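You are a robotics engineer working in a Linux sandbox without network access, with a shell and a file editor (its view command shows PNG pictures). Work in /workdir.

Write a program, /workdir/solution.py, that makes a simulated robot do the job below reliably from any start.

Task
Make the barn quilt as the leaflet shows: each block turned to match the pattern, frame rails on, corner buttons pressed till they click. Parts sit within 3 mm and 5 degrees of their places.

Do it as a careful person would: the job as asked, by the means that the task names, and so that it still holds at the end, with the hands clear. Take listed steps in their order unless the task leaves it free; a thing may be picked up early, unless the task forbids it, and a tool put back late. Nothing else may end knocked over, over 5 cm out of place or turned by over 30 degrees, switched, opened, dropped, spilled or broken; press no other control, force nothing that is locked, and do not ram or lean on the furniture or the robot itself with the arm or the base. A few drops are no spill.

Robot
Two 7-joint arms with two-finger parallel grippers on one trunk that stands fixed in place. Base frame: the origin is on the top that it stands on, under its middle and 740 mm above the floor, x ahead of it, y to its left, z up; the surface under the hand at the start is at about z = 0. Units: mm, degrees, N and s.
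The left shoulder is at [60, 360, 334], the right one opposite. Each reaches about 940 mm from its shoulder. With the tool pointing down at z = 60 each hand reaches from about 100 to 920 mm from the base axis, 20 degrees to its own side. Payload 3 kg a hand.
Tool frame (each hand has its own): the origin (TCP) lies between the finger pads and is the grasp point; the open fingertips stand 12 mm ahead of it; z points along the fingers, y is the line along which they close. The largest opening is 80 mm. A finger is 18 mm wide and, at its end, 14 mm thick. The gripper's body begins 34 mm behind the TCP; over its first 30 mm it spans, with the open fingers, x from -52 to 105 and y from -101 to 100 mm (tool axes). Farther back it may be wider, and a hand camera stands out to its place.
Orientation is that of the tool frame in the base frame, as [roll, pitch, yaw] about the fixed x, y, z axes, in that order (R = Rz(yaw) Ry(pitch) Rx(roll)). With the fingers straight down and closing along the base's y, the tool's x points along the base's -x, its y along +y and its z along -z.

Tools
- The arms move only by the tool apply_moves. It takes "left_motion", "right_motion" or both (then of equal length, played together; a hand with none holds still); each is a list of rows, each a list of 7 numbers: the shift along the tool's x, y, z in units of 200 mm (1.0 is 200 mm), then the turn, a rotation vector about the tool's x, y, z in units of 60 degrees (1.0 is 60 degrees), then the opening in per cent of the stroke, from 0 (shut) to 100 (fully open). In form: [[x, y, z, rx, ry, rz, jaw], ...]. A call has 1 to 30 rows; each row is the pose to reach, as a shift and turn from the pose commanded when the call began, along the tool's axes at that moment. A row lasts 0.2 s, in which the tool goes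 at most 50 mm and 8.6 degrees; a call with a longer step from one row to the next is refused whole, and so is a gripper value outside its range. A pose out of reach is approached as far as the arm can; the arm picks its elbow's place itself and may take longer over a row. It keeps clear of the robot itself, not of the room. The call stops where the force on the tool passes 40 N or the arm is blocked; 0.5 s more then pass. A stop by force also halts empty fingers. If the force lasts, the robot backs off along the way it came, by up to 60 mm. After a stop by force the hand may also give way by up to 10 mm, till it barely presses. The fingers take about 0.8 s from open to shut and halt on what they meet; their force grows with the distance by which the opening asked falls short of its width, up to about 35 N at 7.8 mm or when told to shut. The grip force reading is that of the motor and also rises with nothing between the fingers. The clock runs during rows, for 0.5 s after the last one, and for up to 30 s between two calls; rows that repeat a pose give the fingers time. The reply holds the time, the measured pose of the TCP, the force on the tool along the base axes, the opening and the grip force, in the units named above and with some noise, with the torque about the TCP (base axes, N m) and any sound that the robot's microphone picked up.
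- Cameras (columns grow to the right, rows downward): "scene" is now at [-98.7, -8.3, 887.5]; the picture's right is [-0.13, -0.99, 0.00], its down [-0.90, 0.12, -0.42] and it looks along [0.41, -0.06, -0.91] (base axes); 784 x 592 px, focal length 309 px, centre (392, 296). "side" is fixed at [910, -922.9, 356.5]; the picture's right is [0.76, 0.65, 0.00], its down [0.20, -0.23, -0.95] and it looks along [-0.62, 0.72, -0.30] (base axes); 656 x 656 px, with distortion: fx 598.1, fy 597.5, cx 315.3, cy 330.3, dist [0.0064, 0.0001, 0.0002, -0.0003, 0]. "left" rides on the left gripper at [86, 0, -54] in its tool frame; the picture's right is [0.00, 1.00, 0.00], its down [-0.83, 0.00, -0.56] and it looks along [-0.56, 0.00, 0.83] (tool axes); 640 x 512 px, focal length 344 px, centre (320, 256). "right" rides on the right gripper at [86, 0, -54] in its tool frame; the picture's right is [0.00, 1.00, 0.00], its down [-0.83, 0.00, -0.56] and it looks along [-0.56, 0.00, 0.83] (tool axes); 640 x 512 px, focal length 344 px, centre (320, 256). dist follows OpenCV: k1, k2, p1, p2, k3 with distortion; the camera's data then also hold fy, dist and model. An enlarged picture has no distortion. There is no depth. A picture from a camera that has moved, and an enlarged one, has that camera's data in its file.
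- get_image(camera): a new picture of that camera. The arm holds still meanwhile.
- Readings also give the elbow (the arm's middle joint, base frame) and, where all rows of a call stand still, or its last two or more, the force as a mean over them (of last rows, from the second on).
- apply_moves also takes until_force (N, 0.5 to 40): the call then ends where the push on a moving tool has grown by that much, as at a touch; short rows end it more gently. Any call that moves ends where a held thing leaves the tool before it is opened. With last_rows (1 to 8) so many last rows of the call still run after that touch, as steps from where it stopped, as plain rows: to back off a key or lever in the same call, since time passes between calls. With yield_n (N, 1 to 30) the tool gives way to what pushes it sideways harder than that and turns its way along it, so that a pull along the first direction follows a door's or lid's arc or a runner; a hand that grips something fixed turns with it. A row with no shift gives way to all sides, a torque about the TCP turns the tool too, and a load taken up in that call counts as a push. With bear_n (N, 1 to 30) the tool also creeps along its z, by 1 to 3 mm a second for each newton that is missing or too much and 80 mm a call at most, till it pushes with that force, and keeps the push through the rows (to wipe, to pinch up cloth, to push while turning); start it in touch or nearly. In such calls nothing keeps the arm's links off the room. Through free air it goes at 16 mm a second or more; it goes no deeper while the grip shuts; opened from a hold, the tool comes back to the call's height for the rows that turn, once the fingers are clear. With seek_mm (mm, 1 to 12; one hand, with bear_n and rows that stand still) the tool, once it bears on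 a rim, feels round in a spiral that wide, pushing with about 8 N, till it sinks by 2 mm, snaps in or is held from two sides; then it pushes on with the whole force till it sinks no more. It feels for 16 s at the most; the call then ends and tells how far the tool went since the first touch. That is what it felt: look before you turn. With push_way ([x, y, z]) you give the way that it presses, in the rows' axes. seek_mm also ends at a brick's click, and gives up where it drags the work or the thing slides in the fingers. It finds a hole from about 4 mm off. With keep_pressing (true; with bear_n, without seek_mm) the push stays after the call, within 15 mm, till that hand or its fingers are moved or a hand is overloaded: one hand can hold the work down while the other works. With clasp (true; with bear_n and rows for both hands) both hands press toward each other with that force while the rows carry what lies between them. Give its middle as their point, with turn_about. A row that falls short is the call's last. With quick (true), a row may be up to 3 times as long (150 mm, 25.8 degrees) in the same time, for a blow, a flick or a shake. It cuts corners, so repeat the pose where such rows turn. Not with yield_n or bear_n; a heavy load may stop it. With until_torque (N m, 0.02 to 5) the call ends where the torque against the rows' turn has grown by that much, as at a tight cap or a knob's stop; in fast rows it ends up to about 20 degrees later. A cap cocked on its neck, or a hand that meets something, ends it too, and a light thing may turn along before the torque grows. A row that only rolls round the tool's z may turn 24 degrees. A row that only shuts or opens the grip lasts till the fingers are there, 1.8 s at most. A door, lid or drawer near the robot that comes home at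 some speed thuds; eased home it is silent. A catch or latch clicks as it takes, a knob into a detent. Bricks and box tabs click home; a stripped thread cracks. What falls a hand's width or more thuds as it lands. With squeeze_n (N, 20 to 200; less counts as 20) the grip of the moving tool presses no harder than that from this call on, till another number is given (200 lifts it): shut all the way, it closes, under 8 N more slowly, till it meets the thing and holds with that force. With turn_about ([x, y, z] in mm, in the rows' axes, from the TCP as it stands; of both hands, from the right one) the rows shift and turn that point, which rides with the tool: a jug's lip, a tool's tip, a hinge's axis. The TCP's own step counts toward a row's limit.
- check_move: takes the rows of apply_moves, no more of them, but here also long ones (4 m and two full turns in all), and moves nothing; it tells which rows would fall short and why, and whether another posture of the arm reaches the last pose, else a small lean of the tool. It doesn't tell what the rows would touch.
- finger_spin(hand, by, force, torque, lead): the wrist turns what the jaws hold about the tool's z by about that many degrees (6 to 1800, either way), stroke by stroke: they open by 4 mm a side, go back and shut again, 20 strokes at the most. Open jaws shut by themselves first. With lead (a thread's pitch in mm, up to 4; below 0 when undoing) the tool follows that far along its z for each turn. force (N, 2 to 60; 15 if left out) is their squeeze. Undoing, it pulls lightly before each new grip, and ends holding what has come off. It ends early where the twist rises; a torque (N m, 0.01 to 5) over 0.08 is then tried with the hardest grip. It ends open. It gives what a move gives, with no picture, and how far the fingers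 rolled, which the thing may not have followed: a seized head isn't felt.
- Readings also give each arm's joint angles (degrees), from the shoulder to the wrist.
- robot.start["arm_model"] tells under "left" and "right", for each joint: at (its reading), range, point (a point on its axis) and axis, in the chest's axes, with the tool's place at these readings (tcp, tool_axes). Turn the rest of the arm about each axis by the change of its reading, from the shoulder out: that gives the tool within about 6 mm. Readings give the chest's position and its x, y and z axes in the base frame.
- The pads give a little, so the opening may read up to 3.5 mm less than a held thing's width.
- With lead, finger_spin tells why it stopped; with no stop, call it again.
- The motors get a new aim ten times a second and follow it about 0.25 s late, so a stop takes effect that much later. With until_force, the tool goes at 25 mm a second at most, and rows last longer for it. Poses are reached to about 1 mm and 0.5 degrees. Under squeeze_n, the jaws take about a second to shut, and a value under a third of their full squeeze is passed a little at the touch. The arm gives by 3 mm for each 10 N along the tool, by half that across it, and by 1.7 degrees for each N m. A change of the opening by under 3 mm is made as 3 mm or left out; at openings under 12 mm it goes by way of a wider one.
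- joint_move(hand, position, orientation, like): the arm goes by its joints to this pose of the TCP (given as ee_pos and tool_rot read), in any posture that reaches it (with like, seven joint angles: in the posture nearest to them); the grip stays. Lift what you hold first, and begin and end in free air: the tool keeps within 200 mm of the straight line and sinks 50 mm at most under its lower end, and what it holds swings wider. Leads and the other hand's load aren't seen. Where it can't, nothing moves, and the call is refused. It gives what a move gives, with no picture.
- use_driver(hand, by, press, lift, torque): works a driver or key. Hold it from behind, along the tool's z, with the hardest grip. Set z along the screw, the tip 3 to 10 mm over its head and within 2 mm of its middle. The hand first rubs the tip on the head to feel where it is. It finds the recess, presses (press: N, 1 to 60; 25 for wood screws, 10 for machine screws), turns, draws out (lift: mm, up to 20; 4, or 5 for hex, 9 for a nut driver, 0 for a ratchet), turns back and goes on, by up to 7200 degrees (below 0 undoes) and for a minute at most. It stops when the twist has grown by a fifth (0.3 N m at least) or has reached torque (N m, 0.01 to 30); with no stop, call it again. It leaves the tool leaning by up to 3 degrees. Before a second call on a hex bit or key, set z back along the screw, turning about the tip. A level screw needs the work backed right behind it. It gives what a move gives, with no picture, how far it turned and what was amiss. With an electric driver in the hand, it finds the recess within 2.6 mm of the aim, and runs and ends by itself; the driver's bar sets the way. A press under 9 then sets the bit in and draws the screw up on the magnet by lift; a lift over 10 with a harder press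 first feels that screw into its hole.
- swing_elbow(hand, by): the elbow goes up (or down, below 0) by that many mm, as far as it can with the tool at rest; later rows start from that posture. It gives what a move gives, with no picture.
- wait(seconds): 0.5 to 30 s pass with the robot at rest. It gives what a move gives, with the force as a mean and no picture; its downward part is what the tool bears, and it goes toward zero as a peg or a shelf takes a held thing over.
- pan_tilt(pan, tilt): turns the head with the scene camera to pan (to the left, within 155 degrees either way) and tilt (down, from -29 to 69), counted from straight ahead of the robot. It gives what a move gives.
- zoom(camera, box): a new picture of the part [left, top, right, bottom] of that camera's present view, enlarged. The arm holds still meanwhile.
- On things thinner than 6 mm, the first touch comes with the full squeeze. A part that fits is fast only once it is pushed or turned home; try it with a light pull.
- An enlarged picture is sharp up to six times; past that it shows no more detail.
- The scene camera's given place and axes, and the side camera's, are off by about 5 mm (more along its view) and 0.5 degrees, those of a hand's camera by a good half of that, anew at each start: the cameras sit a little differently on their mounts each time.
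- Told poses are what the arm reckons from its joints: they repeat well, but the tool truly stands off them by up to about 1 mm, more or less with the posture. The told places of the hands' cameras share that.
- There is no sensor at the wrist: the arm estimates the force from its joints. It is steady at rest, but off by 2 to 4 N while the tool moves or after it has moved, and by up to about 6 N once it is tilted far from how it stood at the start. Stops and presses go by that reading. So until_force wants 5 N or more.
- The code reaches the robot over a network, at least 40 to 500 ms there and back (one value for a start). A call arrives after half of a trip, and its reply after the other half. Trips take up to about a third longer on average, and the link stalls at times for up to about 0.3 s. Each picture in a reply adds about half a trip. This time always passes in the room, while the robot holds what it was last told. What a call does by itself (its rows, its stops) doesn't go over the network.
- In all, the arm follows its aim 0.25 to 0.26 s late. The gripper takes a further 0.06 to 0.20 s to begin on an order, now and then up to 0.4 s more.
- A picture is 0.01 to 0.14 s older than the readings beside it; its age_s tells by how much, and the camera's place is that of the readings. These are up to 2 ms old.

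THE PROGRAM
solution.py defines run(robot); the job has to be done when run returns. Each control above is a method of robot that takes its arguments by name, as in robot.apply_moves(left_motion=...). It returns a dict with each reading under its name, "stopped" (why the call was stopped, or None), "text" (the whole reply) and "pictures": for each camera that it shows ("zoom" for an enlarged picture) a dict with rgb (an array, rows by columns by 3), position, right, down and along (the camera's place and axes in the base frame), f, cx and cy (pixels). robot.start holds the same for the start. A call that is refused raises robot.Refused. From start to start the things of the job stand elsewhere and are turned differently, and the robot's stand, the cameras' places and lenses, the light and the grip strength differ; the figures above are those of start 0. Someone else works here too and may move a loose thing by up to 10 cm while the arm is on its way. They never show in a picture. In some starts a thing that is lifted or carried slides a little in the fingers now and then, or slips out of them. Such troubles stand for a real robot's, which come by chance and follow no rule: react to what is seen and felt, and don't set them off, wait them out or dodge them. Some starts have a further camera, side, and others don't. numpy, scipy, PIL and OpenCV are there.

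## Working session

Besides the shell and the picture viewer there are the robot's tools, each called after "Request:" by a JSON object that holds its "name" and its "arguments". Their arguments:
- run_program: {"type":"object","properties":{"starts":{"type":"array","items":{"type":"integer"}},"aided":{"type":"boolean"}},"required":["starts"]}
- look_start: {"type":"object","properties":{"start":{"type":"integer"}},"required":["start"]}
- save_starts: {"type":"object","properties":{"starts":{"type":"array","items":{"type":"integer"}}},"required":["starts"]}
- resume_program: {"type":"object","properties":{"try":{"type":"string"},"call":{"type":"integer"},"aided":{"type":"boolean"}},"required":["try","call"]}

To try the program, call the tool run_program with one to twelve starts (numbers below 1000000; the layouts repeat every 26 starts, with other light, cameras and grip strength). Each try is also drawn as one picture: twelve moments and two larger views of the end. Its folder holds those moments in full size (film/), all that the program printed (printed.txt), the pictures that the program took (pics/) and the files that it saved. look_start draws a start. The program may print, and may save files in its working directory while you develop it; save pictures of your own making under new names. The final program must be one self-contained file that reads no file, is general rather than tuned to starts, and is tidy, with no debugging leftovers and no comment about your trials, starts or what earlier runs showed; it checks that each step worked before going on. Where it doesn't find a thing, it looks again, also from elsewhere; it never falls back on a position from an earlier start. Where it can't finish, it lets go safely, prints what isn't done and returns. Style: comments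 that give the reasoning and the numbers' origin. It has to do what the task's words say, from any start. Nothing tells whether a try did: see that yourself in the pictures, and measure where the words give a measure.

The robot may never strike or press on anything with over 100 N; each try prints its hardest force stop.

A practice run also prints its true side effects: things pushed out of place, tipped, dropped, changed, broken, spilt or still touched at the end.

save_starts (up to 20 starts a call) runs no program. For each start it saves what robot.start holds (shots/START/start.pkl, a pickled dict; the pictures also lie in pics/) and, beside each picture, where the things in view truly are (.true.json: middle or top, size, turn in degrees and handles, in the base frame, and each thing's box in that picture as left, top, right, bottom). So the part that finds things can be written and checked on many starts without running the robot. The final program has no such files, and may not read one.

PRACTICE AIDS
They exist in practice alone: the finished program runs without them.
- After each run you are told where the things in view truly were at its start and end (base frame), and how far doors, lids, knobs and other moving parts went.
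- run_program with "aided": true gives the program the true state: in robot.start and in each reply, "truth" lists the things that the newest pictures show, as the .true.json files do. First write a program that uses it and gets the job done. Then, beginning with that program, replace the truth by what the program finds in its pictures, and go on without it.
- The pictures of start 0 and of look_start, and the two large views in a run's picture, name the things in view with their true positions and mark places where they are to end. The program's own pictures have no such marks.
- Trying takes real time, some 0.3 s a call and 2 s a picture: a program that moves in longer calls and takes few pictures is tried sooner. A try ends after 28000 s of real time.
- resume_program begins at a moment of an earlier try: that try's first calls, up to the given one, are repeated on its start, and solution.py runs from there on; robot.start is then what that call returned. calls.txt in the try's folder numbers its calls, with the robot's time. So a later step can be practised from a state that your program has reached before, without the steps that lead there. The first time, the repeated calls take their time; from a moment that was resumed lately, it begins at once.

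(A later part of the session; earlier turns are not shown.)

```bash
cd /workdir && wc -l src/*.py && cat src/a_base.py src/b_kit.py
```

```text
   117 src/a_base.py
   191 src/b_kit.py
   148 src/c_arm.py
   390 src/d_vision.py
   129 src/e_room.py
   343 src/f_plan.py
   119 src/g_rig.py
   164 src/h_map.py
   576 src/i_job.py
  2177 total
"""Assemble the barn quilt on its backing board, in the order of the leaflet.

The head camera gives a rough map of the table.  Each part is then measured with a hand camera,
taken by a grasp that a model of the arms finds reachable both where the part lies and at its
place, measured again in the fingers against the board, set down, pressed home and checked.
Lengths are in mm, angles in degrees, forces in N; poses are 4 x 4 matrices in the base frame.
"""
import copy
import itertools
import re

import cv2
import numpy as np
from scipy.spatial.transform import Rotation

RANDOM = np.random.default_rng(0)


class Setback(Exception):
    """A step did not work; the job looks again and goes on another way."""


# ---------------------------------------------------------------------------------- geometry

def pose(position=(0, 0, 0), rotation=None):
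    T = np.eye(4)
    T[:3, 3] = position
    if rotation is not None:
        T[:3, :3] = rotation
    return T


def shift(x=0.0, y=0.0, z=0.0):
    return pose((x, y, z))


def turn(axis, degrees):
    """A turn about axis 0, 1 or 2 (x, y, z); an array of angles gives a stack of poses."""
    angle = np.radians(degrees)
    i, j = (axis + 1) % 3, (axis + 2) % 3
    T = np.zeros(np.shape(angle) + (4, 4))
    T[..., axis, axis] = T[..., 3, 3] = 1
    T[..., i, i] = T[..., j, j] = np.cos(angle)
    T[..., j, i] = np.sin(angle)
    T[..., i, j] = -np.sin(angle)
    return T


def flat(x, y, yaw, z=0.0):
    """The pose of something that lies level."""
    return shift(x, y, z) @ turn(2, yaw)


def nudge(step):
    """The pose of a small step: three shifts, then a rotation vector in radians."""
    return pose(step[:3], Rotation.from_rotvec(step[3:]).as_matrix())


def step_of(T):
    return np.r_[T[:3, 3], Rotation.from_matrix(T[:3, :3]).as_rotvec()]


def inverse(T):
    return np.linalg.inv(T)


def apply(T, points):
    """Points (n x 3) carried by one pose or by a stack of them."""
    return points @ np.swapaxes(T[..., :3, :3], -1, -2) + T[..., None, :3, 3]


def yaw_of(T):
    return np.degrees(np.arctan2(T[..., 1, 0], T[..., 0, 0]))


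def lean_of(T):
    return np.degrees(np.arccos(np.clip(T[2, 2], -1, 1)))


def wrap(angle, period=360.0):
    return (angle + period / 2) % period - period / 2


def gap(A, B):
    """How far apart two poses are over the table."""
    return float(np.hypot(*(A[:2, 3] - B[:2, 3])))


def angle_between(A, B):
    return np.degrees(np.linalg.norm(step_of(inverse(A) @ B)[3:]))


def levelled(T, z=0.0):
    return flat(*T[:2, 3], yaw_of(T), z)


def footprint(points):
    return cv2.convexHull(np.float32(points[:, :2]))


def overlap(points, others):
    """The area of the table that two convex solids both cover."""
    return cv2.intersectConvexConvex(footprint(points), footprint(others))[0]


def lattice(*axes):
    return np.array(list(itertools.product(*axes)), float)


def box_corners(half_x, half_y, *heights):
    return lattice((-half_x, half_x), (-half_y, half_y), heights)


def circle(radius, *heights, sides=20):
    angle = np.linspace(0, 2 * np.pi, sides, endpoint=False)
    return np.vstack([np.c_[radius * np.cos(angle), radius * np.sin(angle), np.full(sides, z)]
                      for z in heights])


# ----------------------------------------------------------------------------------- the kit

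# The colour classes of pixels.  PALE wood and the BACKGROUND occur only in sketches of a model.
TABLE, WHITE, WOOD, YELLOW, RED, BLUE, GREEN, UNSEEN, PALE, BACKGROUND = range(10)
NEW = UNSEEN + 1      # is added to the class of a pixel that no known thing accounts for

# Sizes are those of models fitted to close pictures of the kit.  Every thing has its origin in
# the middle of its underside.
BOARD_HALF, BOARD_TOP = 100.0, 12.0
STUD_HALF, STUD_TOP = 13.0, 24.0      # the ribs are as high; both end in a 2 mm chamfer
PITCH, FRAME = 50.0, 87.5             # from stud to stud; from the middle to the ribs and pins
QUILT_TOP = 32.0                      # seated blocks and rails, and the bare pins
QUARTERS = turn(2, np.arange(4) * 90.0)


class Kind:
    """A kind of part: its shape, its colours and the turns that leave it looking the same."""

    def __init__(self, name, colour, half, height, period, white_patch=None):
        self.name, self.colour, self.half, self.height = name, colour, np.array(half), height
        self.period, self.round = period, colour == WHITE
        # Rounded edges are taken as chamfers: 0.5 mm on blocks and rails, 2 mm on buttons.
        if self.round:
            self.corners = np.r_[circle(half[0], 2, height - 2), circle(half[0] - 1.9, 0), circle(half[0] - 0.8, height)]
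        else:
            self.corners = np.r_[box_corners(*half, 0.5, height - 0.5), box_corners(*(self.half - 0.5), 0, height)]
        self.patch, self.pieces = None, [(self.corners, colour)]      # convex pieces in the order of painting
        if white_patch:
            self.patch = np.c_[np.array(white_patch) * self.half, np.full(len(white_patch), height)]
            self.pieces.append((self.patch, WHITE))
        self.top, self.top_colours = self._top_face()
        self.skin, self.normals = self._skin()
        self.foot = self._rim(0.0, -2.0)
        self.turns = turn(2, np.arange(0.0, 360, period))

    def nearest_turn(self, T, other):
        """Of the poses in which the part looks as it does at T, the one most like another pose."""
        spin = yaw_of(inverse(T) @ other)
        return T @ turn(2, spin if self.round else spin - wrap(spin, self.period))

    def _top_face(self):
        counts = (15, 3) if self.half[0] > 2 * self.half[1] else (6, 6)
        axes = [np.linspace(2.5 - h, h - 2.5, n) for h, n in zip(self.half, counts)]
        points = lattice(*axes, [self.height])
        if self.round:
            points = points[np.hypot(points[:, 0], points[:, 1]) < self.half[0] - 1.5]
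        points = points[np.abs(self._depth_in_patch(points)) > 2]
        return points, self.colours_at(points)

    def _depth_in_patch(self, points):
        if self.patch is None:
            return np.full(len(points), -np.inf)
        return np.array([cv2.pointPolygonTest(footprint(self.patch), tuple(p[:2]), True) for p in points])

    def colours_at(self, points):
        return np.where((self._depth_in_patch(points) > 0) & (points[:, 2] == self.height), WHITE, self.colour)

    def _skin(self):
        """Points about 8 mm apart on all faces, and outward normals as long as their share of area."""
        half, points, normals = np.r_[self.half, self.height / 2], [], []
        spread = [(2 * np.arange(count) + 1) / count - 1 for count in np.maximum(half // 4, 4).astype(int)]
        for axis, side in itertools.product(range(3), (-1, 1)):
            face = lattice(*spread[:axis], [side], *spread[axis + 1:])
            outward = np.tile(side * np.eye(3)[axis], (len(face), 1))
            if self.round:      # the square is drawn in to a circle
                face[:, :2] *= (np.abs(face[:, :2]).max(1) / np.hypot(face[:, 0], face[:, 1]))[:, None]
                outward = outward if axis == 2 else face * [1, 1, 0]
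            points.append((face + [0, 0, 1]) * half)
            normals.append(outward * half.prod() / half[axis] / len(face))
        return np.vstack(points), np.vstack(normals)

    def _rim(self, z, grow):
        if self.round:
            return circle(self.half[0] + grow, z, sides=12)
        points = lattice(np.linspace(-1, 1, 7), np.linspace(-1, 1, 5), [0])
        points = points[np.abs(points).max(1) == 1]
        return points * [*(self.half + grow), 0] + [0, 0, z]


CENTRE = Kind("yellow block", YELLOW, (24.5, 24.5), 20.0, 90)
STRIPED = Kind("blue striped block", BLUE, (24.5, 24.5), 20.0, 360, [(0, -1), (1, -1), (1, 1), (0, 1)])
TRIANGLE = Kind("red triangle block", RED, (24.5, 24.5), 20.0, 360, [(1, -1), (1, 1), (-1, 1)])
RAIL = Kind("frame rail", GREEN, (74.5, 12.0), 20.0, 180)
BUTTON = Kind("corner button", WHITE, (12.0, 12.0), 31.0, 30)
STEPS = (CENTRE, STRIPED, TRIANGLE, RAIL, BUTTON)     # the leaflet's steps 2 to 6

# The places on the board.  The leaflet's view from above has the blue halves and the red
# corners toward the yellow block, so every white patch (+x, +y of its part) points outward.
PLACES = {CENTRE: [shift(0, 0, BOARD_TOP)],
          STRIPED: list(QUARTERS @ shift(PITCH, 0, BOARD_TOP)),
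          TRIANGLE: list(QUARTERS @ shift(PITCH, PITCH, BOARD_TOP)),
          RAIL: list(QUARTERS @ shift(0, FRAME, BOARD_TOP)),
          BUTTON: list(QUARTERS @ shift(FRAME, FRAME, BOARD_TOP))}


def chamfered(half_x, half_y):
    return np.r_[box_corners(half_x, half_y, STUD_TOP - 2), box_corners(half_x - 2, half_y - 2, STUD_TOP)]


# What stands on the bare board at each kind of place: its pale head, in the frame of the part.
PEGS = {CENTRE: chamfered(STUD_HALF, STUD_HALF), STRIPED: chamfered(STUD_HALF, STUD_HALF),
        TRIANGLE: chamfered(STUD_HALF, STUD_HALF), RAIL: chamfered(50, 4),
        BUTTON: np.r_[circle(3.5, QUILT_TOP - 1, sides=10), circle(2.6, QUILT_TOP, sides=10)]}
PEGS = {kind: corners - [0, 0, BOARD_TOP] for kind, corners in PEGS.items()}
SLAB = box_corners(BOARD_HALF, BOARD_HALF, 0, BOARD_TOP)
BOARD_FACE = lattice(*[np.linspace(-94, 94, 9)] * 2, [BOARD_TOP])


class Part:
    """A loose part; blur is the size in mm of a pixel of the picture that it was measured in."""

    def __init__(self, kind, T, blur=0.0):
        self.kind, self.T, self.blur = kind, T, blur

    def corners(self):
        return apply(self.T, self.kind.corners)

    def meets(self, other):
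        return gap(self.T, other.T) < 150 and overlap(self.corners(), other.corners()) > 120

    def astray(self):
        """Whether it lies any other way than flat on the table with its top up."""
        return apply(self.T, self.kind.foot)[:, 2].max() > 5

    def toppled(self):
        return lean_of(self.T) > 45

    def upper_side(self):
        """The direction in its own frame, as a yaw, of the side that a toppled part turns up."""
        side = np.degrees(np.arctan2(self.T[2, 1], self.T[2, 0]))
        return side if self.kind.round else side - wrap(side, 90)

    def stance(self):
        """A frame on the face that is underneath, with z up and y across the part where the
        fingers can span it, and the part's half sizes in that frame."""
        tip = turn(1, 90 * round(lean_of(self.T) / 90))
        side = turn(2, self.upper_side() if 45 < lean_of(self.T) < 135 else 0)
        half = np.r_[self.kind.half, self.kind.height / 2] @ np.abs(tip if self.kind.round else side @ tip)[:3, :3]
        if half[1] > STROKE / 2:
            tip, half = tip @ turn(2, 90), half[[1, 0, 2]]
        return shift(z=self.kind.height / 2) @ side @ tip @ shift(z=-half[2]), half

    def rests(self):
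        """Attitudes, standing on z = 0, in which to set it down, each with a cost.  The hand can
        turn it by a quarter at the most; let go within 30 degrees of a face, it falls onto that."""
        if not self.toppled():
            return [(np.eye(4), 0)]
        upside_down = lean_of(self.T) > 135
        attitudes = [(turn(1, -short - 90 * upside_down) @ turn(2, -side), short / 6) for short in (0, 15, 28)
                     for side in ((0, 180) if upside_down else (self.upper_side(),))]
        return [(shift(z=-apply(T, self.kind.corners)[:, 2].min()) @ T, cost) for T, cost in attitudes]


class Place:
    def __init__(self, kind, on_board):
        self.kind, self.on_board, self.filled = kind, on_board, False


class Board:
    def __init__(self, T):
        self.T = T
        self.places = [Place(kind, T) for kind in STEPS for T in PLACES[kind]]

    def open_places(self, kind=None):
        return [p for p in self.places if not p.filled and kind in (None, p.kind)]

    def seated(self):
        return [Part(place.kind, self.T @ place.on_board) for place in self.places if place.filled]

    def solids(self):
        """The convex pieces of the board as it is now, in its own frame."""
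        return [SLAB] + [apply(p.on_board, p.kind.corners if p.filled else PEGS[p.kind]) for p in self.places]

    def pieces(self, view):
        """Convex pieces with their colours, in the order in which to paint them for a view.
        The upright sides of the pegs are too dark against the board to give an edge."""
        eye, sides, tops = apply(inverse(self.T), view.T[None, :3, 3])[0], [], []
        for place in sorted(self.places, key=lambda place: -gap(place.on_board, shift(*eye))):
            kind, T = place.kind, place.on_board
            if not place.filled:
                peg = [(apply(T, np.r_[PEGS[kind], PEGS[kind] * [1, 1, 0]]), UNSEEN), (apply(T, PEGS[kind]), PALE)]
                sides += peg
                tops += peg[1:] * kind.round
            else:
                sides.append((apply(T, kind.corners), kind.colour))
                top = kind.corners[kind.corners[:, 2] + BOARD_TOP > QUILT_TOP - 1] if not kind.round else np.r_[
                    kind.corners[kind.corners[:, 2] > 20], circle(kind.half[0], QUILT_TOP - BOARD_TOP)]
                tops += [(apply(T, top), kind.colour)] + [(apply(T, points), colour) for points, colour in kind.pieces[1:]]
        return [(SLAB, WOOD)] + sides + sorted(tops, key=lambda piece: piece[0][:, 2].max() > QUILT_TOP + 1)
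```

```bash
cd /workdir && cat src/c_arm.py src/d_vision.py
```

```text
# ---------------------------------------------------------------------------------- the arms

# Both arms are Franka arms: its published link table (a, d, alpha) and joint ranges.
SHOULDERS = {"left": np.array([60.0, 360.0]), "right": np.array([60.0, -360.0])}
OTHER = {"left": "right", "right": "left"}
LINKS = np.array([turn(0, alpha) @ shift(a, 0, d) for a, d, alpha in (
    (0, 333, 0), (0, 0, -90), (0, 316, 90), (82.5, 0, 90), (-82.5, 384, -90), (0, 0, 90), (88, 0, 90))])
FLANGE_TO_TCP = {"left": shift(z=207) @ turn(2, 225), "right": shift(z=207) @ turn(2, 135)}
LOWEST = np.array([-164.0, -99, -164, -174, -164, 1, -164]) + 2.5      # 2.5 degrees to spare
HIGHEST = np.array([164.0, 99, 164, -6, 164, 213, 164]) - 2.5
# How the robot counts the same joints: mirrored on the left, with other zeros at the wrist.
SIGNS = {"left": np.array([-1, 1, -1, -1, -1, -1, -1]), "right": np.array([1, 1, 1, -1, 1, -1, 1])}
ZEROS = {"left": np.array([0, 0, 0, 0, 0, 180, -45]), "right": np.array([0, 0, 0, 0, 0, 180, 45])}
FINGERS_DOWN = turn(1, 180)

# Spheres (x, y, z, radius) that fill the links as the cameras show them; 8 is the tool frame.
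BALLS = {
    0: [(0, 0, 25, 73), (0, 0, 85, 63), (0, 0, 130, 57), (-80, 35, 30, 66), (-80, -35, 30, 66), (-55, 0, 70, 62)],
    1: [(0, 0, -170, 56), (0, -10, -125, 56), (0, -35, -80, 56), (0, -62, -40, 56), (0, -75, 0, 57), (0, -30, 0, 57)],
    2: [(0, 0, 30, 57), (0, 0, 75, 57), (0, -40, 62, 56), (0, -80, 35, 56), (0, -125, 10, 56), (0, -170, 0, 56)],
    3: [(0, 0, -100, 56), (20, 15, -65, 56), (50, 35, -35, 56), (82.5, 56, 0, 57), (82.5, 25, 0, 57)],
    4: [(0, 0, 25, 57), (0, 0, 56, 57), (-32, 35, 35, 56), (-62, 65, 15, 56), (-82.5, 100, 0, 56)],
    5: [(0, 0, -230, 56), (0, 15, -190, 52), (0, 45, -150, 42), (0, 72, -110, 34), (0, 85, -70, 34),
        (0, 85, -35, 38), (0, 80, 0, 48), (0, 40, 0, 46)],
    6: [(0, 0, 10, 48), (45, 5, 10, 46), (88, 35, 0, 48), (88, -10, 0, 46)],
    7: [(0, 0, 78, 46)],
    8: [(92, 0, -62, 22), (70, 0, -85, 10), (50, 0, -100, 10), (-40, 0, -62, 20), (55, 0, -122, 24)]
    + [(0, y, z, 31) for y in (-72, -36, 0, 36, 72) for z in (-62, -92)]}
BALL_LINK = np.concatenate([[link] * len(balls) for link, balls in BALLS.items()])
BALL_CENTRE, BALL_RADIUS = np.hsplit(np.vstack(list(BALLS.values())), [3])
BALL_RADIUS = BALL_RADIUS[:, 0]
CAMERA_BALL = int(np.argmax(BALL_LINK == 8))
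# The edges of the gripper's body, of the box on its back and of the camera that face the table.
HAND_UNDERSIDE = np.r_[lattice((-20, 20), np.linspace(-100, 100, 11), [-34]),
                       lattice((-31, 31), np.linspace(-100, 100, 11), [-55]),
                       lattice([-53], (-18, 0, 18), (-44, -62, -80)),
                       lattice((80, 106), (-16, 0, 16), (-42, -62))]
STROKE, FINGERTIP, FINGER_HALF, FINGER_THICK = 80.0, 12.0, 9.0, 14.0
CAMERA = shift(86, 0, -54) @ turn(1, -34.2) @ turn(2, 90)


def finger_points(opening):
    """Points on both fingers; behind its pad a finger flares out by 16 mm."""
    pad = lattice((-FINGER_HALF, 0, FINGER_HALF), (0, FINGER_THICK / 2, FINGER_THICK), (FINGERTIP, 4, -6))
    one = np.r_[pad, lattice((-11, 11), (14, 30), [-30])] + [0, opening / 2, 0]
    return np.r_[one, one * [1, -1, 1]]


def hand_points(opening):
    """The fingers and, with 3 mm to spare, the underside of the gripper."""
    return np.r_[finger_points(opening), HAND_UNDERSIDE + [0, 0, 3]]


def tool_pose(position, yaw, tilt=0.0):
    """Fingers down with the camera opposite to yaw; a tilt above 0 lifts the camera."""
    return shift(*position) @ turn(2, yaw) @ FINGERS_DOWN @ turn(1, tilt)


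def heading(T):
    """The yaw of a tool pose, from its closing line, which stays level in any tilt."""
    return np.degrees(np.arctan2(-T[..., 0, 1], T[..., 1, 1]))


def link_frames(hand, q):
    """The frames of the base, the seven links and the tool for postures q (... x 7)."""
    joints = LINKS @ turn(2, q)
    frames = np.empty(np.shape(q)[:-1] + (9, 4, 4))
    frames[..., 0, :, :] = shift(*SHOULDERS[hand], 1)
    for i in range(7):
        frames[..., i + 1, :, :] = frames[..., i, :, :] @ joints[..., i, :, :]
    frames[..., 8, :, :] = frames[..., 7, :, :] @ FLANGE_TO_TCP[hand]
    return frames


def tool_at(hand, q):
    return link_frames(hand, q)[..., 8, :, :]


def ball_centres(frames):
    return np.concatenate([apply(frames[..., link, :, :], BALL_CENTRE[BALL_LINK == link]) for link in BALLS], -2)


def apart(hand, q, other):
    """How far any bit of the arm is from where it is in another posture.  The joint angles
    don't tell: with the upper arm upright, the first and third joints stand in for each other."""
    first, second = ball_centres(link_frames(hand, np.array([q, other])))[:, BALL_LINK >= 3]
    return np.linalg.norm(first - second, axis=1).max()


def reach(hand, q, goals, rounds):
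    """Postures near q (n x 7) for the goal poses, by least joint motion as the robot's own
    control does it, and whether they get there.  A radian counts as 200 mm."""
    q = np.array(q, float)
    busy = np.arange(len(q))
    for remaining in range(rounds, -1, -1):
        frames = link_frames(hand, q[busy])
        tool, goal = frames[:, 8], goals[busy]
        twist = np.cross(tool[:, :3, :3], goal[:, :3, :3], axis=1).sum(2) / 2
        error = np.c_[goal[:, :3, 3] - tool[:, :3, 3], 200 * twist]
        size = np.linalg.norm(error, axis=1)
        off = (size > 0.7) | ((tool[:, :3, :3] * goal[:, :3, :3]).sum((1, 2)) < 0)
        busy, frames, error, size = busy[off], frames[off], error[off], size[off]
        if not len(busy) or not remaining:
            break
        error *= np.minimum(1, 120 / np.maximum(size, 1))[:, None]
        axes = frames[:, 1:8, :3, 2]
        J = np.concatenate([np.cross(axes, frames[:, 8:, :3, 3] - frames[:, 1:8, :3, 3]), 200 * axes], 2)
        for _ in range(2):      # the second pass leaves out the joints that are at a stop
            pull = np.linalg.solve(np.swapaxes(J, 1, 2) @ J + 100 * np.eye(6), error[..., None])
            step = np.degrees((J @ pull)[..., 0])
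            stuck = ((q[busy] <= LOWEST) & (step < 0)) | ((q[busy] >= HIGHEST) & (step > 0))
            if not stuck.any():
                break
            J[stuck] = 0
        q[busy] = np.clip(q[busy] + step, LOWEST, HIGHEST)
    arrived = np.ones(len(q), bool)
    arrived[busy] = False
    return q, arrived


def first_guess(hand, goals, swing):
    """An elbow-up posture toward each goal, with the elbow swung aside by about so much."""
    wrist = goals[:, :2, 3] - 207 * goals[:, :2, 2] - SHOULDERS[hand]
    azimuth = np.degrees(np.arctan2(wrist[:, 1], wrist[:, 0]))
    stretch = np.clip((np.hypot(*wrist.T) - 300) / 500, 0, 1)
    q = np.zeros((len(goals), 7))
    q[:, 0], q[:, 1], q[:, 2] = azimuth - swing, 15 + 45 * stretch, 0.8 * swing
    q[:, 3], q[:, 4], q[:, 5] = -160 + 100 * stretch, -swing, 165 - 50 * stretch
    q = np.clip(q, LOWEST, HIGHEST)
    flange = link_frames(hand, q)[:, 8]
    along_x = (goals[:, :3, 0] * flange[:, :3, 0]).sum(1) + (goals[:, :3, 1] * flange[:, :3, 1]).sum(1)
    along_y = (goals[:, :3, 0] * flange[:, :3, 1]).sum(1) - (goals[:, :3, 1] * flange[:, :3, 0]).sum(1)
    q[:, 6] = np.degrees(np.arctan2(along_y, along_x))
    return np.clip(q, LOWEST, HIGHEST)


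def between(A, B, stride=40.0, angle=8.0):
    """Poses on the straight way from A to B, B included."""
    step = step_of(inverse(A) @ B)
    count = max(1, np.linalg.norm(step[:3]) / stride, np.degrees(np.linalg.norm(step[3:])) / angle)
    count = int(np.ceil(count))
    return [A @ nudge(step * k / count) for k in range(1, count + 1)]


def along(start, waypoints, stride=40.0):
    return [T for A, B in zip([start] + list(waypoints), waypoints) for T in between(A, B, stride)]


# ------------------------------------------------------------------------------------ vision

# Colour classes by log(R/G) and log(B/G) less those of the table, which takes out the cast of
# camera and light: the middle of each class and its spread.
HUES = np.array([(0, 0, 0.07), (0.19, -0.11, 0.08), (0.44, -0.45, 0.11), (0.42, -1.5, 0.22),
                 (1.45, -0.12, 0.25), (-0.26, 0.58, 0.14), (-0.31, -0.42, 0.12)], np.float32)


class Camera:
    """What has been learnt about one camera: its true mount and how it shows the table."""

    def __init__(self):
        self.mount = np.eye(4)      # the true pose in the frame of the told one
        self.calibrated = False
        self.table_hue = None

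    def label(self, rgb):
        logs = np.log(rgb + 6)
        hue = np.dstack([logs[..., 0] - logs[..., 1], logs[..., 2] - logs[..., 1]])
        self.follow_table(hue[::4, ::4][rgb[::4, ::4, 1] > 60])
        hue -= self.table_hue
        misfit = [((hue[..., 0] - a) ** 2 + (hue[..., 1] - b) ** 2) / spread ** 2 for a, b, spread in HUES]
        return np.argmin(misfit, 0).astype(np.uint8)

    def follow_table(self, hues):
        """Of the pale colours the table's is the bluest; later pictures only correct it."""
        if self.table_hue is None:
            pale = hues[np.abs(hues).max(1) < 0.42]
            bluish = pale[:, 1] - pale[:, 0]
            self.table_hue = np.median(pale[bluish >= np.percentile(bluish, 88)], 0)
        for _ in range(2):
            table = hues[np.linalg.norm(hues - self.table_hue, axis=1) < 0.08]
            if len(table) > 1500:
                self.table_hue = np.median(table, 0)


class View:
    """A picture with its camera's pose and the colour class of each pixel."""

    def __init__(self, picture, camera):
        axes = np.c_[picture["right"], picture["down"], picture["along"]]
        self.told = pose(picture["position"], Rotation.from_matrix(axes).as_matrix())
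        self.camera, self.focal = camera, picture["f"]
        self.centre = np.array([picture["cx"], picture["cy"]]) - 0.5      # pixel centres at whole numbers
        self.rgb = cv2.GaussianBlur(picture["rgb"].astype(np.float32), (0, 0), 0.8)
        self.labels = camera.label(self.rgb)

    @property
    def T(self):
        return self.told @ self.camera.mount

    def local(self, points):
        T = self.T
        return (points - T[:3, 3]) @ T[:3, :3]

    def pixels(self, local):
        return self.centre + self.focal * local[..., :2] / np.maximum(local[..., 2:], 1)

    def read(self, pixels):
        height, width = self.labels.shape
        u, v = np.rint(pixels[..., 0]).astype(int), np.rint(pixels[..., 1]).astype(int)
        inside = (u >= 0) & (u < width) & (v >= 0) & (v < height)
        return np.where(inside, self.labels[v * inside, u * inside], UNSEEN)

    def labels_at(self, points):
        return self.read(self.pixels(self.local(points)))

    def paint(self, points, label):
        """Give a class to what the convex hull of these points covers."""
        local = self.local(points)
        local = local[local[:, 2] > 10]
        if len(local) > 2:
            hull = cv2.convexHull(np.rint(np.clip(self.pixels(local), -2e4, 2e4)).astype(np.int32))
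            cv2.fillConvexPoly(self.labels, hull, int(label))

    def hide(self, points):
        self.paint(points, UNSEEN)

    def sketch(self, T, pieces):
        """The view as it would be if it showed nothing but a thing at pose T."""
        view = copy.copy(self)
        view.labels = np.full_like(self.labels, BACKGROUND)
        for corners, colour in pieces:
            view.paint(apply(T, corners), colour)
        return view

    def hide_balls(self, centres, radii):
        for centre, radius in zip(centres, radii):
            sight = centre - self.T[:3, 3]
            distance = np.linalg.norm(sight)
            if distance > 1.1 * radius:
                across = np.linalg.svd(sight[None])[2][1:]
                rim = circle(radius * distance / np.sqrt(distance ** 2 - radius ** 2), 0, sides=14)
                self.hide(centre + rim[:, :2] @ across)

    def without(self, solids):
        """This view with some more things hidden."""
        view = copy.copy(self)
        view.labels = self.labels.copy()
        for points in solids:
            view.hide(points)
        return view


def outline_points(view, T, corners):
    """Points 5 px apart along the outline of a convex solid (in its frame), and the outward normals."""
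    local = view.local(apply(T, corners))
    if local[:, 2].min() < 5:
        return np.zeros((0, 3)), np.zeros((0, 2))
    pixels = view.pixels(local)
    hull = cv2.convexHull(pixels.astype(np.float32), returnPoints=False)[:, 0]
    first, second = hull, np.roll(hull, -1)
    sides = pixels[second] - pixels[first]
    lengths = np.hypot(*sides.T)
    counts = np.clip(lengths // 5, lengths > 1.5, 60).astype(int)
    side = np.repeat(np.arange(len(hull)), counts)
    share = (np.arange(len(side)) - (np.cumsum(counts) - counts)[side] + 0.5) / counts[side]
    points = corners[first[side]] + share[:, None] * (corners[second] - corners[first])[side]
    return points, sides[side, ::-1] * [1, -1] / lengths[side, None]


def find_edges(view, pixels, normals, inner, outer, span):
    """Along each normal, the strongest step from the inner to the outer class within span pixels.
    Gives the offsets, and where a step was found and where it could have been seen."""
    offsets = np.arange(-span - 5, span + 6)
    line = (pixels[:, None] + offsets[:, None] * normals[:, None]).astype(np.float32)
    labels = view.read(line)
    rgb = cv2.remap(view.rgb, line[..., 0], line[..., 1], cv2.INTER_LINEAR)
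    within = labels == np.where(inner == PALE, WOOD, inner)[:, None]
    beyond = np.where((outer == BACKGROUND)[:, None], ~within & (labels != UNSEEN), labels == outer[:, None])

    def window(values, *shifts):
        return sum(values[:, 5 + k:6 + k + 2 * span] for k in shifts)

    fits = window(within.astype(int), -4, -3, -2) + window(beyond.astype(int), 2, 3, 4) == 6
    before, after = window(rgb, -3, -2, -1), window(rgb, 1, 2, 3)
    contrast = np.log((before + 18) / (after + 18))
    strength = fits * np.where(((inner == PALE) & (outer == WOOD))[:, None], contrast.mean(2) - 0.1, np.abs(contrast).max(2))
    rows, best = np.arange(len(line)), strength.argmax(1)
    profile = (rgb * (before - after)[rows, best][:, None]).sum(2)
    slope = profile[:, :-2] - profile[:, 2:]
    peak = best + 2 + slope[rows[:, None], best[:, None] + np.arange(2, 7)].argmax(1)
    a, b, c = (slope[rows, peak + k] for k in (-1, 0, 1))
    fraction = np.clip(0.5 * (a - c) / np.minimum(a - 2 * b + c, -1e-3), -1, 1)
    visible = (labels[:, span + 1:span + 10] != UNSEEN).all(1)
    return offsets[peak + 1] + fraction, strength[rows, best] > 0.1, visible


class Edges:
    """The edges that a view shows within span mm of those in a sketch of a thing at pose T."""

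    def __init__(self, view, T, pieces, span):
        sketch = view.sketch(T, pieces)
        pieces = [piece for piece in pieces if piece[1] != UNSEEN]
        traced = [outline_points(view, T, corners) for corners, _ in pieces]
        points, normals = (np.vstack(column) for column in zip(*traced))
        inner = np.repeat([colour for _, colour in pieces], [len(each) for each, _ in traced])
        local = view.local(apply(T, points))
        pixels = view.pixels(local)
        outer = sketch.read(pixels + 3 * normals)
        keep = (sketch.read(pixels - 1.5 * normals) == inner) & (sketch.read(pixels + 1.5 * normals) == outer)
        keep &= (outer != inner) & (outer != UNSEEN) & (outer != PALE) & (view.read(pixels) != UNSEEN)
        self.view, self.visible, self.scale = view, 0, 1.0
        self.points, self.normals, self.targets = points[:0], normals[:0], pixels[:0]
        if keep.any():
            self.scale = view.focal / np.median(local[keep, 2])
            self.span = int(np.clip(span * self.scale, 2, 40))
            offsets, found, visible = find_edges(view, pixels[keep], normals[keep], inner[keep], outer[keep], self.span)
            self.visible = max(visible.sum(), found.sum())
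            self.points, self.normals = points[keep][found], normals[keep][found]
            self.targets = pixels[keep][found] + offsets[found, None] * self.normals

    def misfit(self, T):
        """The misses in pixels, and their change with a step of the thing and of the camera."""
        local = self.view.local(apply(T, self.points))
        miss = ((self.targets - self.view.pixels(local)) * self.normals).sum(1)
        gain = np.c_[self.normals, -(self.normals * local[:, :2]).sum(1) / local[:, 2]] * self.view.focal / local[:, 2:]
        in_thing = gain @ self.view.T[:3, :3].T @ T[:3, :3]
        return miss, np.c_[in_thing, np.cross(self.points, in_thing)], -np.c_[gain, np.cross(local, gain)]


def misfits(edges, T):
    return [np.concatenate(column) for column in zip(*(each.misfit(T) for each in edges))]


def weights(miss, scale):
    """Cauchy weights; neighbouring points share their errors, so each counts as 1.5 px uncertain."""
    return 1 / (1 + (miss / scale) ** 2) / 1.5 ** 2


def doubt(shifts, turns):
    """The weights of a prior with these standard deviations in mm and degrees."""
    return np.diag(1 / np.r_[shifts, np.radians(turns)] ** 2)


class Fit:
    """The pose near a guess at which a thing's outlines lie on the edges in some views.
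    share: the part of the visible outline that was found; spread: the doubt left in each axis."""

    def __init__(self, views, guess, pieces, prior, spans=(6, 3, 1.5)):
        self.T = guess
        for span in spans:
            edges = [Edges(view, self.T, pieces, span) for view in views]
            for scale in np.maximum(0.5, span * edges[0].scale * np.array([0.5, 0.25, 0.12, 0.06])):
                miss, J, _ = misfits(edges, self.T)
                weighted = J.T * weights(miss, scale)
                normal = weighted @ J + prior
                self.T = self.T @ nudge(np.linalg.solve(normal, weighted @ miss - prior @ step_of(inverse(guess) @ self.T)))
        self.count = int((np.abs(misfits(edges, self.T)[0]) < 1.5).sum())
        self.visible = sum(each.visible for each in edges)
        self.share = self.count / max(self.visible, 12)
        self.spread = np.sqrt(np.diag(np.linalg.inv(normal)))


def calibrate(camera, views, board):
    """Fit the camera's mount and the level board's pose to views of it from several sides."""
    loose = doubt([8, 8, 5], [1, 1, 4])
    starts = [Fit([view], board.T, board.pieces(view), loose, (14, 8, 4, 2)) for view in views]
    edges = [Edges(view, fit.T, board.pieces(view), 1.2) for view, fit in zip(views, starts) if fit.share > 0.5]
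    if len(edges) < 2:
        return False
    prior = np.zeros((12, 12))
    prior[:6, :6] = doubt([50, 50, 0.002], [0.002, 0.002, 20])
    prior[6:, 6:] = doubt([0.4, 0.4, 0.6], [0.04] * 3)      # a tenth of the told doubt: see below
    first = board.T = flat(*starts[0].T[:2, 3], yaw_of(starts[0].T))
    # The arm's own error of up to 1 mm is common to all points of a view, so the pictures
    # are worth some ten times less than their points suggest; the prior is tightened instead.
    for scale in (20, 20, 10, 5, 3, 3):
        miss, of_board, of_camera = misfits(edges, board.T)
        J = np.c_[of_board, of_camera]
        weighted = J.T * weights(miss, scale)
        drift = np.r_[step_of(inverse(first) @ board.T), step_of(camera.mount)]
        step = np.linalg.solve(weighted @ J + prior, weighted @ miss - prior @ drift)
        board.T, camera.mount = board.T @ nudge(step[:6]), camera.mount @ nudge(step[6:])
    camera.calibrated = True
    return True


def votes(count, **worth):
    """A table of what each colour class is worth at each of count points."""
    table = np.full((count, UNSEEN + 1), worth.pop("others", 0.0), np.float32)
    table[:, UNSEEN] = 0
    for name, value in worth.items():
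        table[:, {"table": TABLE, "white": WHITE, "wood": WOOD}[name]] = value
    return table


def best_turns(view, points, table, centres, yaws):
    """For a pattern of points put level at each centre: the best mean vote and its yaw."""
    turned = (apply(turn(2, yaws), points) @ view.T[:3, :3]).astype(np.float32)
    origins = view.local(centres).astype(np.float32)
    chunks = np.array_split(origins, 1 + len(origins) * turned.size // 1500000)
    scores = np.concatenate([table[np.arange(len(points)), view.read(view.pixels(c[:, None, None] + turned))].mean(2)
                             for c in chunks])
    return scores.max(1), yaws[scores.argmax(1)]


def pattern(kind):
    """A part's top has to show its colours, and no table may show where its foot is."""
    top = votes(len(kind.top), others=-1.0)
    top[np.arange(len(top)), kind.top_colours] = 1
    foot = votes(len(kind.foot), table=-1.0, white=float(kind.patch is not None))
    foot[:, kind.colour] = 1
    return np.r_[kind.top, kind.foot], np.r_[top, foot]


def grid_over(polygon, stride):
    """A level grid over a convex polygon's bounds, and which of its nodes lie inside."""
    low, high = polygon.min(0), polygon.max(0)
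    nodes = np.dstack(np.meshgrid(np.arange(low[0], high[0], stride), np.arange(low[1], high[1], stride), [0.0]))
    inside = np.zeros(nodes.shape[:2], np.uint8)
    cv2.fillConvexPoly(inside, cv2.convexHull(np.int32((polygon - low) / stride)), 1)
    return nodes, inside > 0


def opened(mask, size):
    return cv2.morphologyEx(mask.astype(np.uint8), cv2.MORPH_OPEN, np.ones((size, size)))


LYING_LEVEL = doubt([10, 10, 0.5], [0.2, 0.2, 10])


def find_parts(view, kind, area, z=0.0):
    """The parts of a kind that lie the right way up at height z within a convex area."""
    nodes, inside = grid_over(area, 3.0)
    labels = view.labels_at(nodes + [0, 0, z + kind.height])
    seeds = cv2.dilate(opened(labels == kind.colour, 3), np.ones((3, 3))) > 0
    centres = nodes[seeds & inside & (labels != TABLE)] + [0, 0, z]
    if not len(centres):
        return []
    yaws = np.zeros(1) if kind.round else np.arange(0, kind.period, 4.0 if kind is RAIL else 9.0)
    scores, yaws = best_turns(view, *pattern(kind), centres, yaws)
    found = []
    while scores.max() > 0.5:
        k = scores.argmax()
        guess = flat(*centres[k, :2], yaws[k], z)
        scores[(np.abs(apply(inverse(guess), centres)[:, :2]) < kind.half + 0.7 * kind.half[1]).all(1)] = 0
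        fit = Fit([view], guess, kind.pieces, LYING_LEVEL, (5, 2))
        if fit.share > 0.45 and fit.spread[:2].max() < 3 and all(gap(fit.T, T) > 15 for T in found):
            found.append(flat(*fit.T[:2, 3], yaw_of(fit.T), z))
    return found


def find_board(view, board, area):
    """The fit of the board within a convex area, or None; its yaw is taken nearest the last one."""
    around = apply(QUARTERS, lattice([BOARD_HALF + 12], np.linspace(-90, 90, 7), [0])).reshape(-1, 3)
    bare = not any(place.filled for place in board.places)
    table = np.r_[votes(len(BOARD_FACE), others=-1.0 if bare else 1.0, wood=1.0, table=-1.0),
                  votes(len(around), wood=-1.0, table=1.0)]
    nodes, inside = grid_over(area, 7.0)
    covered = ~np.isin(view.labels_at(nodes + [0, 0, BOARD_TOP]), (TABLE, UNSEEN))
    centres = nodes[inside & (cv2.blur(np.float32(covered), (15, 15)) > 0.6)]
    if not len(centres):
        return None
    scores, yaws = best_turns(view, np.r_[BOARD_FACE, around], table, centres, yaw_of(board.T) + np.arange(-45, 45, 5.0))
    k = scores.argmax()
    fit = Fit([view], flat(*centres[k, :2], yaws[k]), board.pieces(view), doubt([10, 10, 2], [0.3, 0.3, 5]), (10, 6, 3, 1.5))
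    return fit if scores[k] > 0.35 and fit.share > 0.35 else None


def with_news(view, kind, known):
    """A copy of a view in which NEW is added to the class of each pixel that has a colour of this
    kind of part where none of the known parts accounts for it."""
    marked = view.without([])
    for colour in {kind.colour, *kind.top_colours}:
        rest = view.without([part.corners() for part in known if part.kind.colour == colour] +
                            [apply(part.T, part.kind.patch) for part in known if colour == WHITE and part.kind.patch is not None])
        marked.labels[opened(rest.labels == colour, 4) > 0] += NEW
    return marked


def find_stray(views, kind, area):
    """The pose of a part that may lie any way, from views marked by with_news; or None.
    A crowd of poses is bred to cover the new pixels, and the best is fitted to the edges."""
    nodes, inside = grid_over(area, 5.0)
    nodes = (nodes[inside][:, None] + lattice([0], [0], (8, 18, 28, 38, 48))).reshape(-1, 3)
    labels = np.array([view.labels_at(nodes) for view in views])
    support = (labels >= NEW).sum(0) - 2 * (labels == TABLE).sum(0)
    if support.max() < 1:
        return None
    colours, rows = kind.colours_at(kind.skin), np.arange(len(kind.skin))
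    table = np.full((len(rows), 2 * NEW), -1.0)
    table[:, UNSEEN], table[rows, colours], table[rows, colours + NEW] = 0, 0.2, 1
    middle = shift(z=kind.height / 2)

    def worth(poses):
        points, normals = apply(poses, kind.skin), kind.normals @ np.swapaxes(poses[:, :3, :3], 1, 2)
        total = np.zeros(len(poses))
        for view in views:
            sight = view.T[:3, 3] - poses[:, :3, 3]
            shown = np.maximum(np.einsum("npk,nk->np", normals, sight / np.linalg.norm(sight, axis=1, keepdims=True)), 0)
            total += (shown * table[rows, view.labels_at(points)]).sum(1)
        return total / len(views) / kind.half.prod() - np.maximum(-1 - points[..., 2].min(1), 0) / 10

    count = 2400
    crowd = turn(2, RANDOM.uniform(0, 360, count)) @ turn(1, RANDOM.choice((0, 0, 15, 30, 90, 90, 180), count))
    crowd = crowd @ turn(2, 90 * RANDOM.integers(4, size=count))
    crowd[:, :3, 3] = RANDOM.choice(nodes[support == support.max()], count)
    crowd = crowd @ inverse(middle)
    for size in np.geomspace(8, 1, 14):      # mm; the turns move the ends by as much
        best = crowd[np.argsort(-worth(crowd))[:int(12 * size)]]
        steps = np.tile(np.eye(4), (900, 1, 1))
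        steps[:, :3, 3] = RANDOM.normal(0, 0.6 * size, (900, 3))
        steps[:, :3, :3] = Rotation.from_rotvec(RANDOM.normal(0, size, (900, 3)) / (kind.half[1] + [0, 1, 1] * (kind.half[0] - kind.half[1:]))).as_matrix()
        crowd = np.r_[best, RANDOM.choice(best, 900) @ middle @ steps @ inverse(middle)]
    T = best[0]
    if worth(T[None])[0] < 0.25:
        return None
    for view in views:
        view.labels %= NEW
    fit = Fit(views, T, kind.pieces, doubt([3, 3, 3], [6, 6, 6]), (4, 2))
    return right_way_up(views, kind, fit.T) if fit.share > 0.35 else None


def right_way_up(views, kind, T):
    """A part without a pattern has the same outline upside down; its socket, a dark spot in the
    middle of the underside, tells which it is.  With neither face in view the top is taken to be up."""
    if kind.patch is not None:
        return T
    flipped = T @ shift(z=kind.height) @ turn(0, 180)
    facing, k, view = max(((U[:3, 2] @ sight / np.linalg.norm(sight), k, view) for k, U in enumerate((T, flipped))
                           for view in views for sight in [view.T[:3, 3] - U[:3, 3]]), key=lambda option: option[0])
    shown, other = (T, flipped) if k == 0 else (flipped, T)
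    points = np.r_[circle(1.5, kind.height, sides=6), lattice((-2, 0, 2), np.array([-1, 1]) * (kind.half[1] - 4), [kind.height])]
    pixels = np.float32(view.pixels(view.local(apply(shown, points))))
    light = cv2.remap(view.rgb, pixels[None, :, 0], pixels[None, :, 1], cv2.INTER_LINEAR)[0].sum(1)
    print("socket", facing, np.median(light[:6]) / max(np.median(light[6:]), 1), lean_of(shown))
    return other if facing > 0.3 and np.median(light[:6]) < 0.8 * np.median(light[6:]) else shown
```

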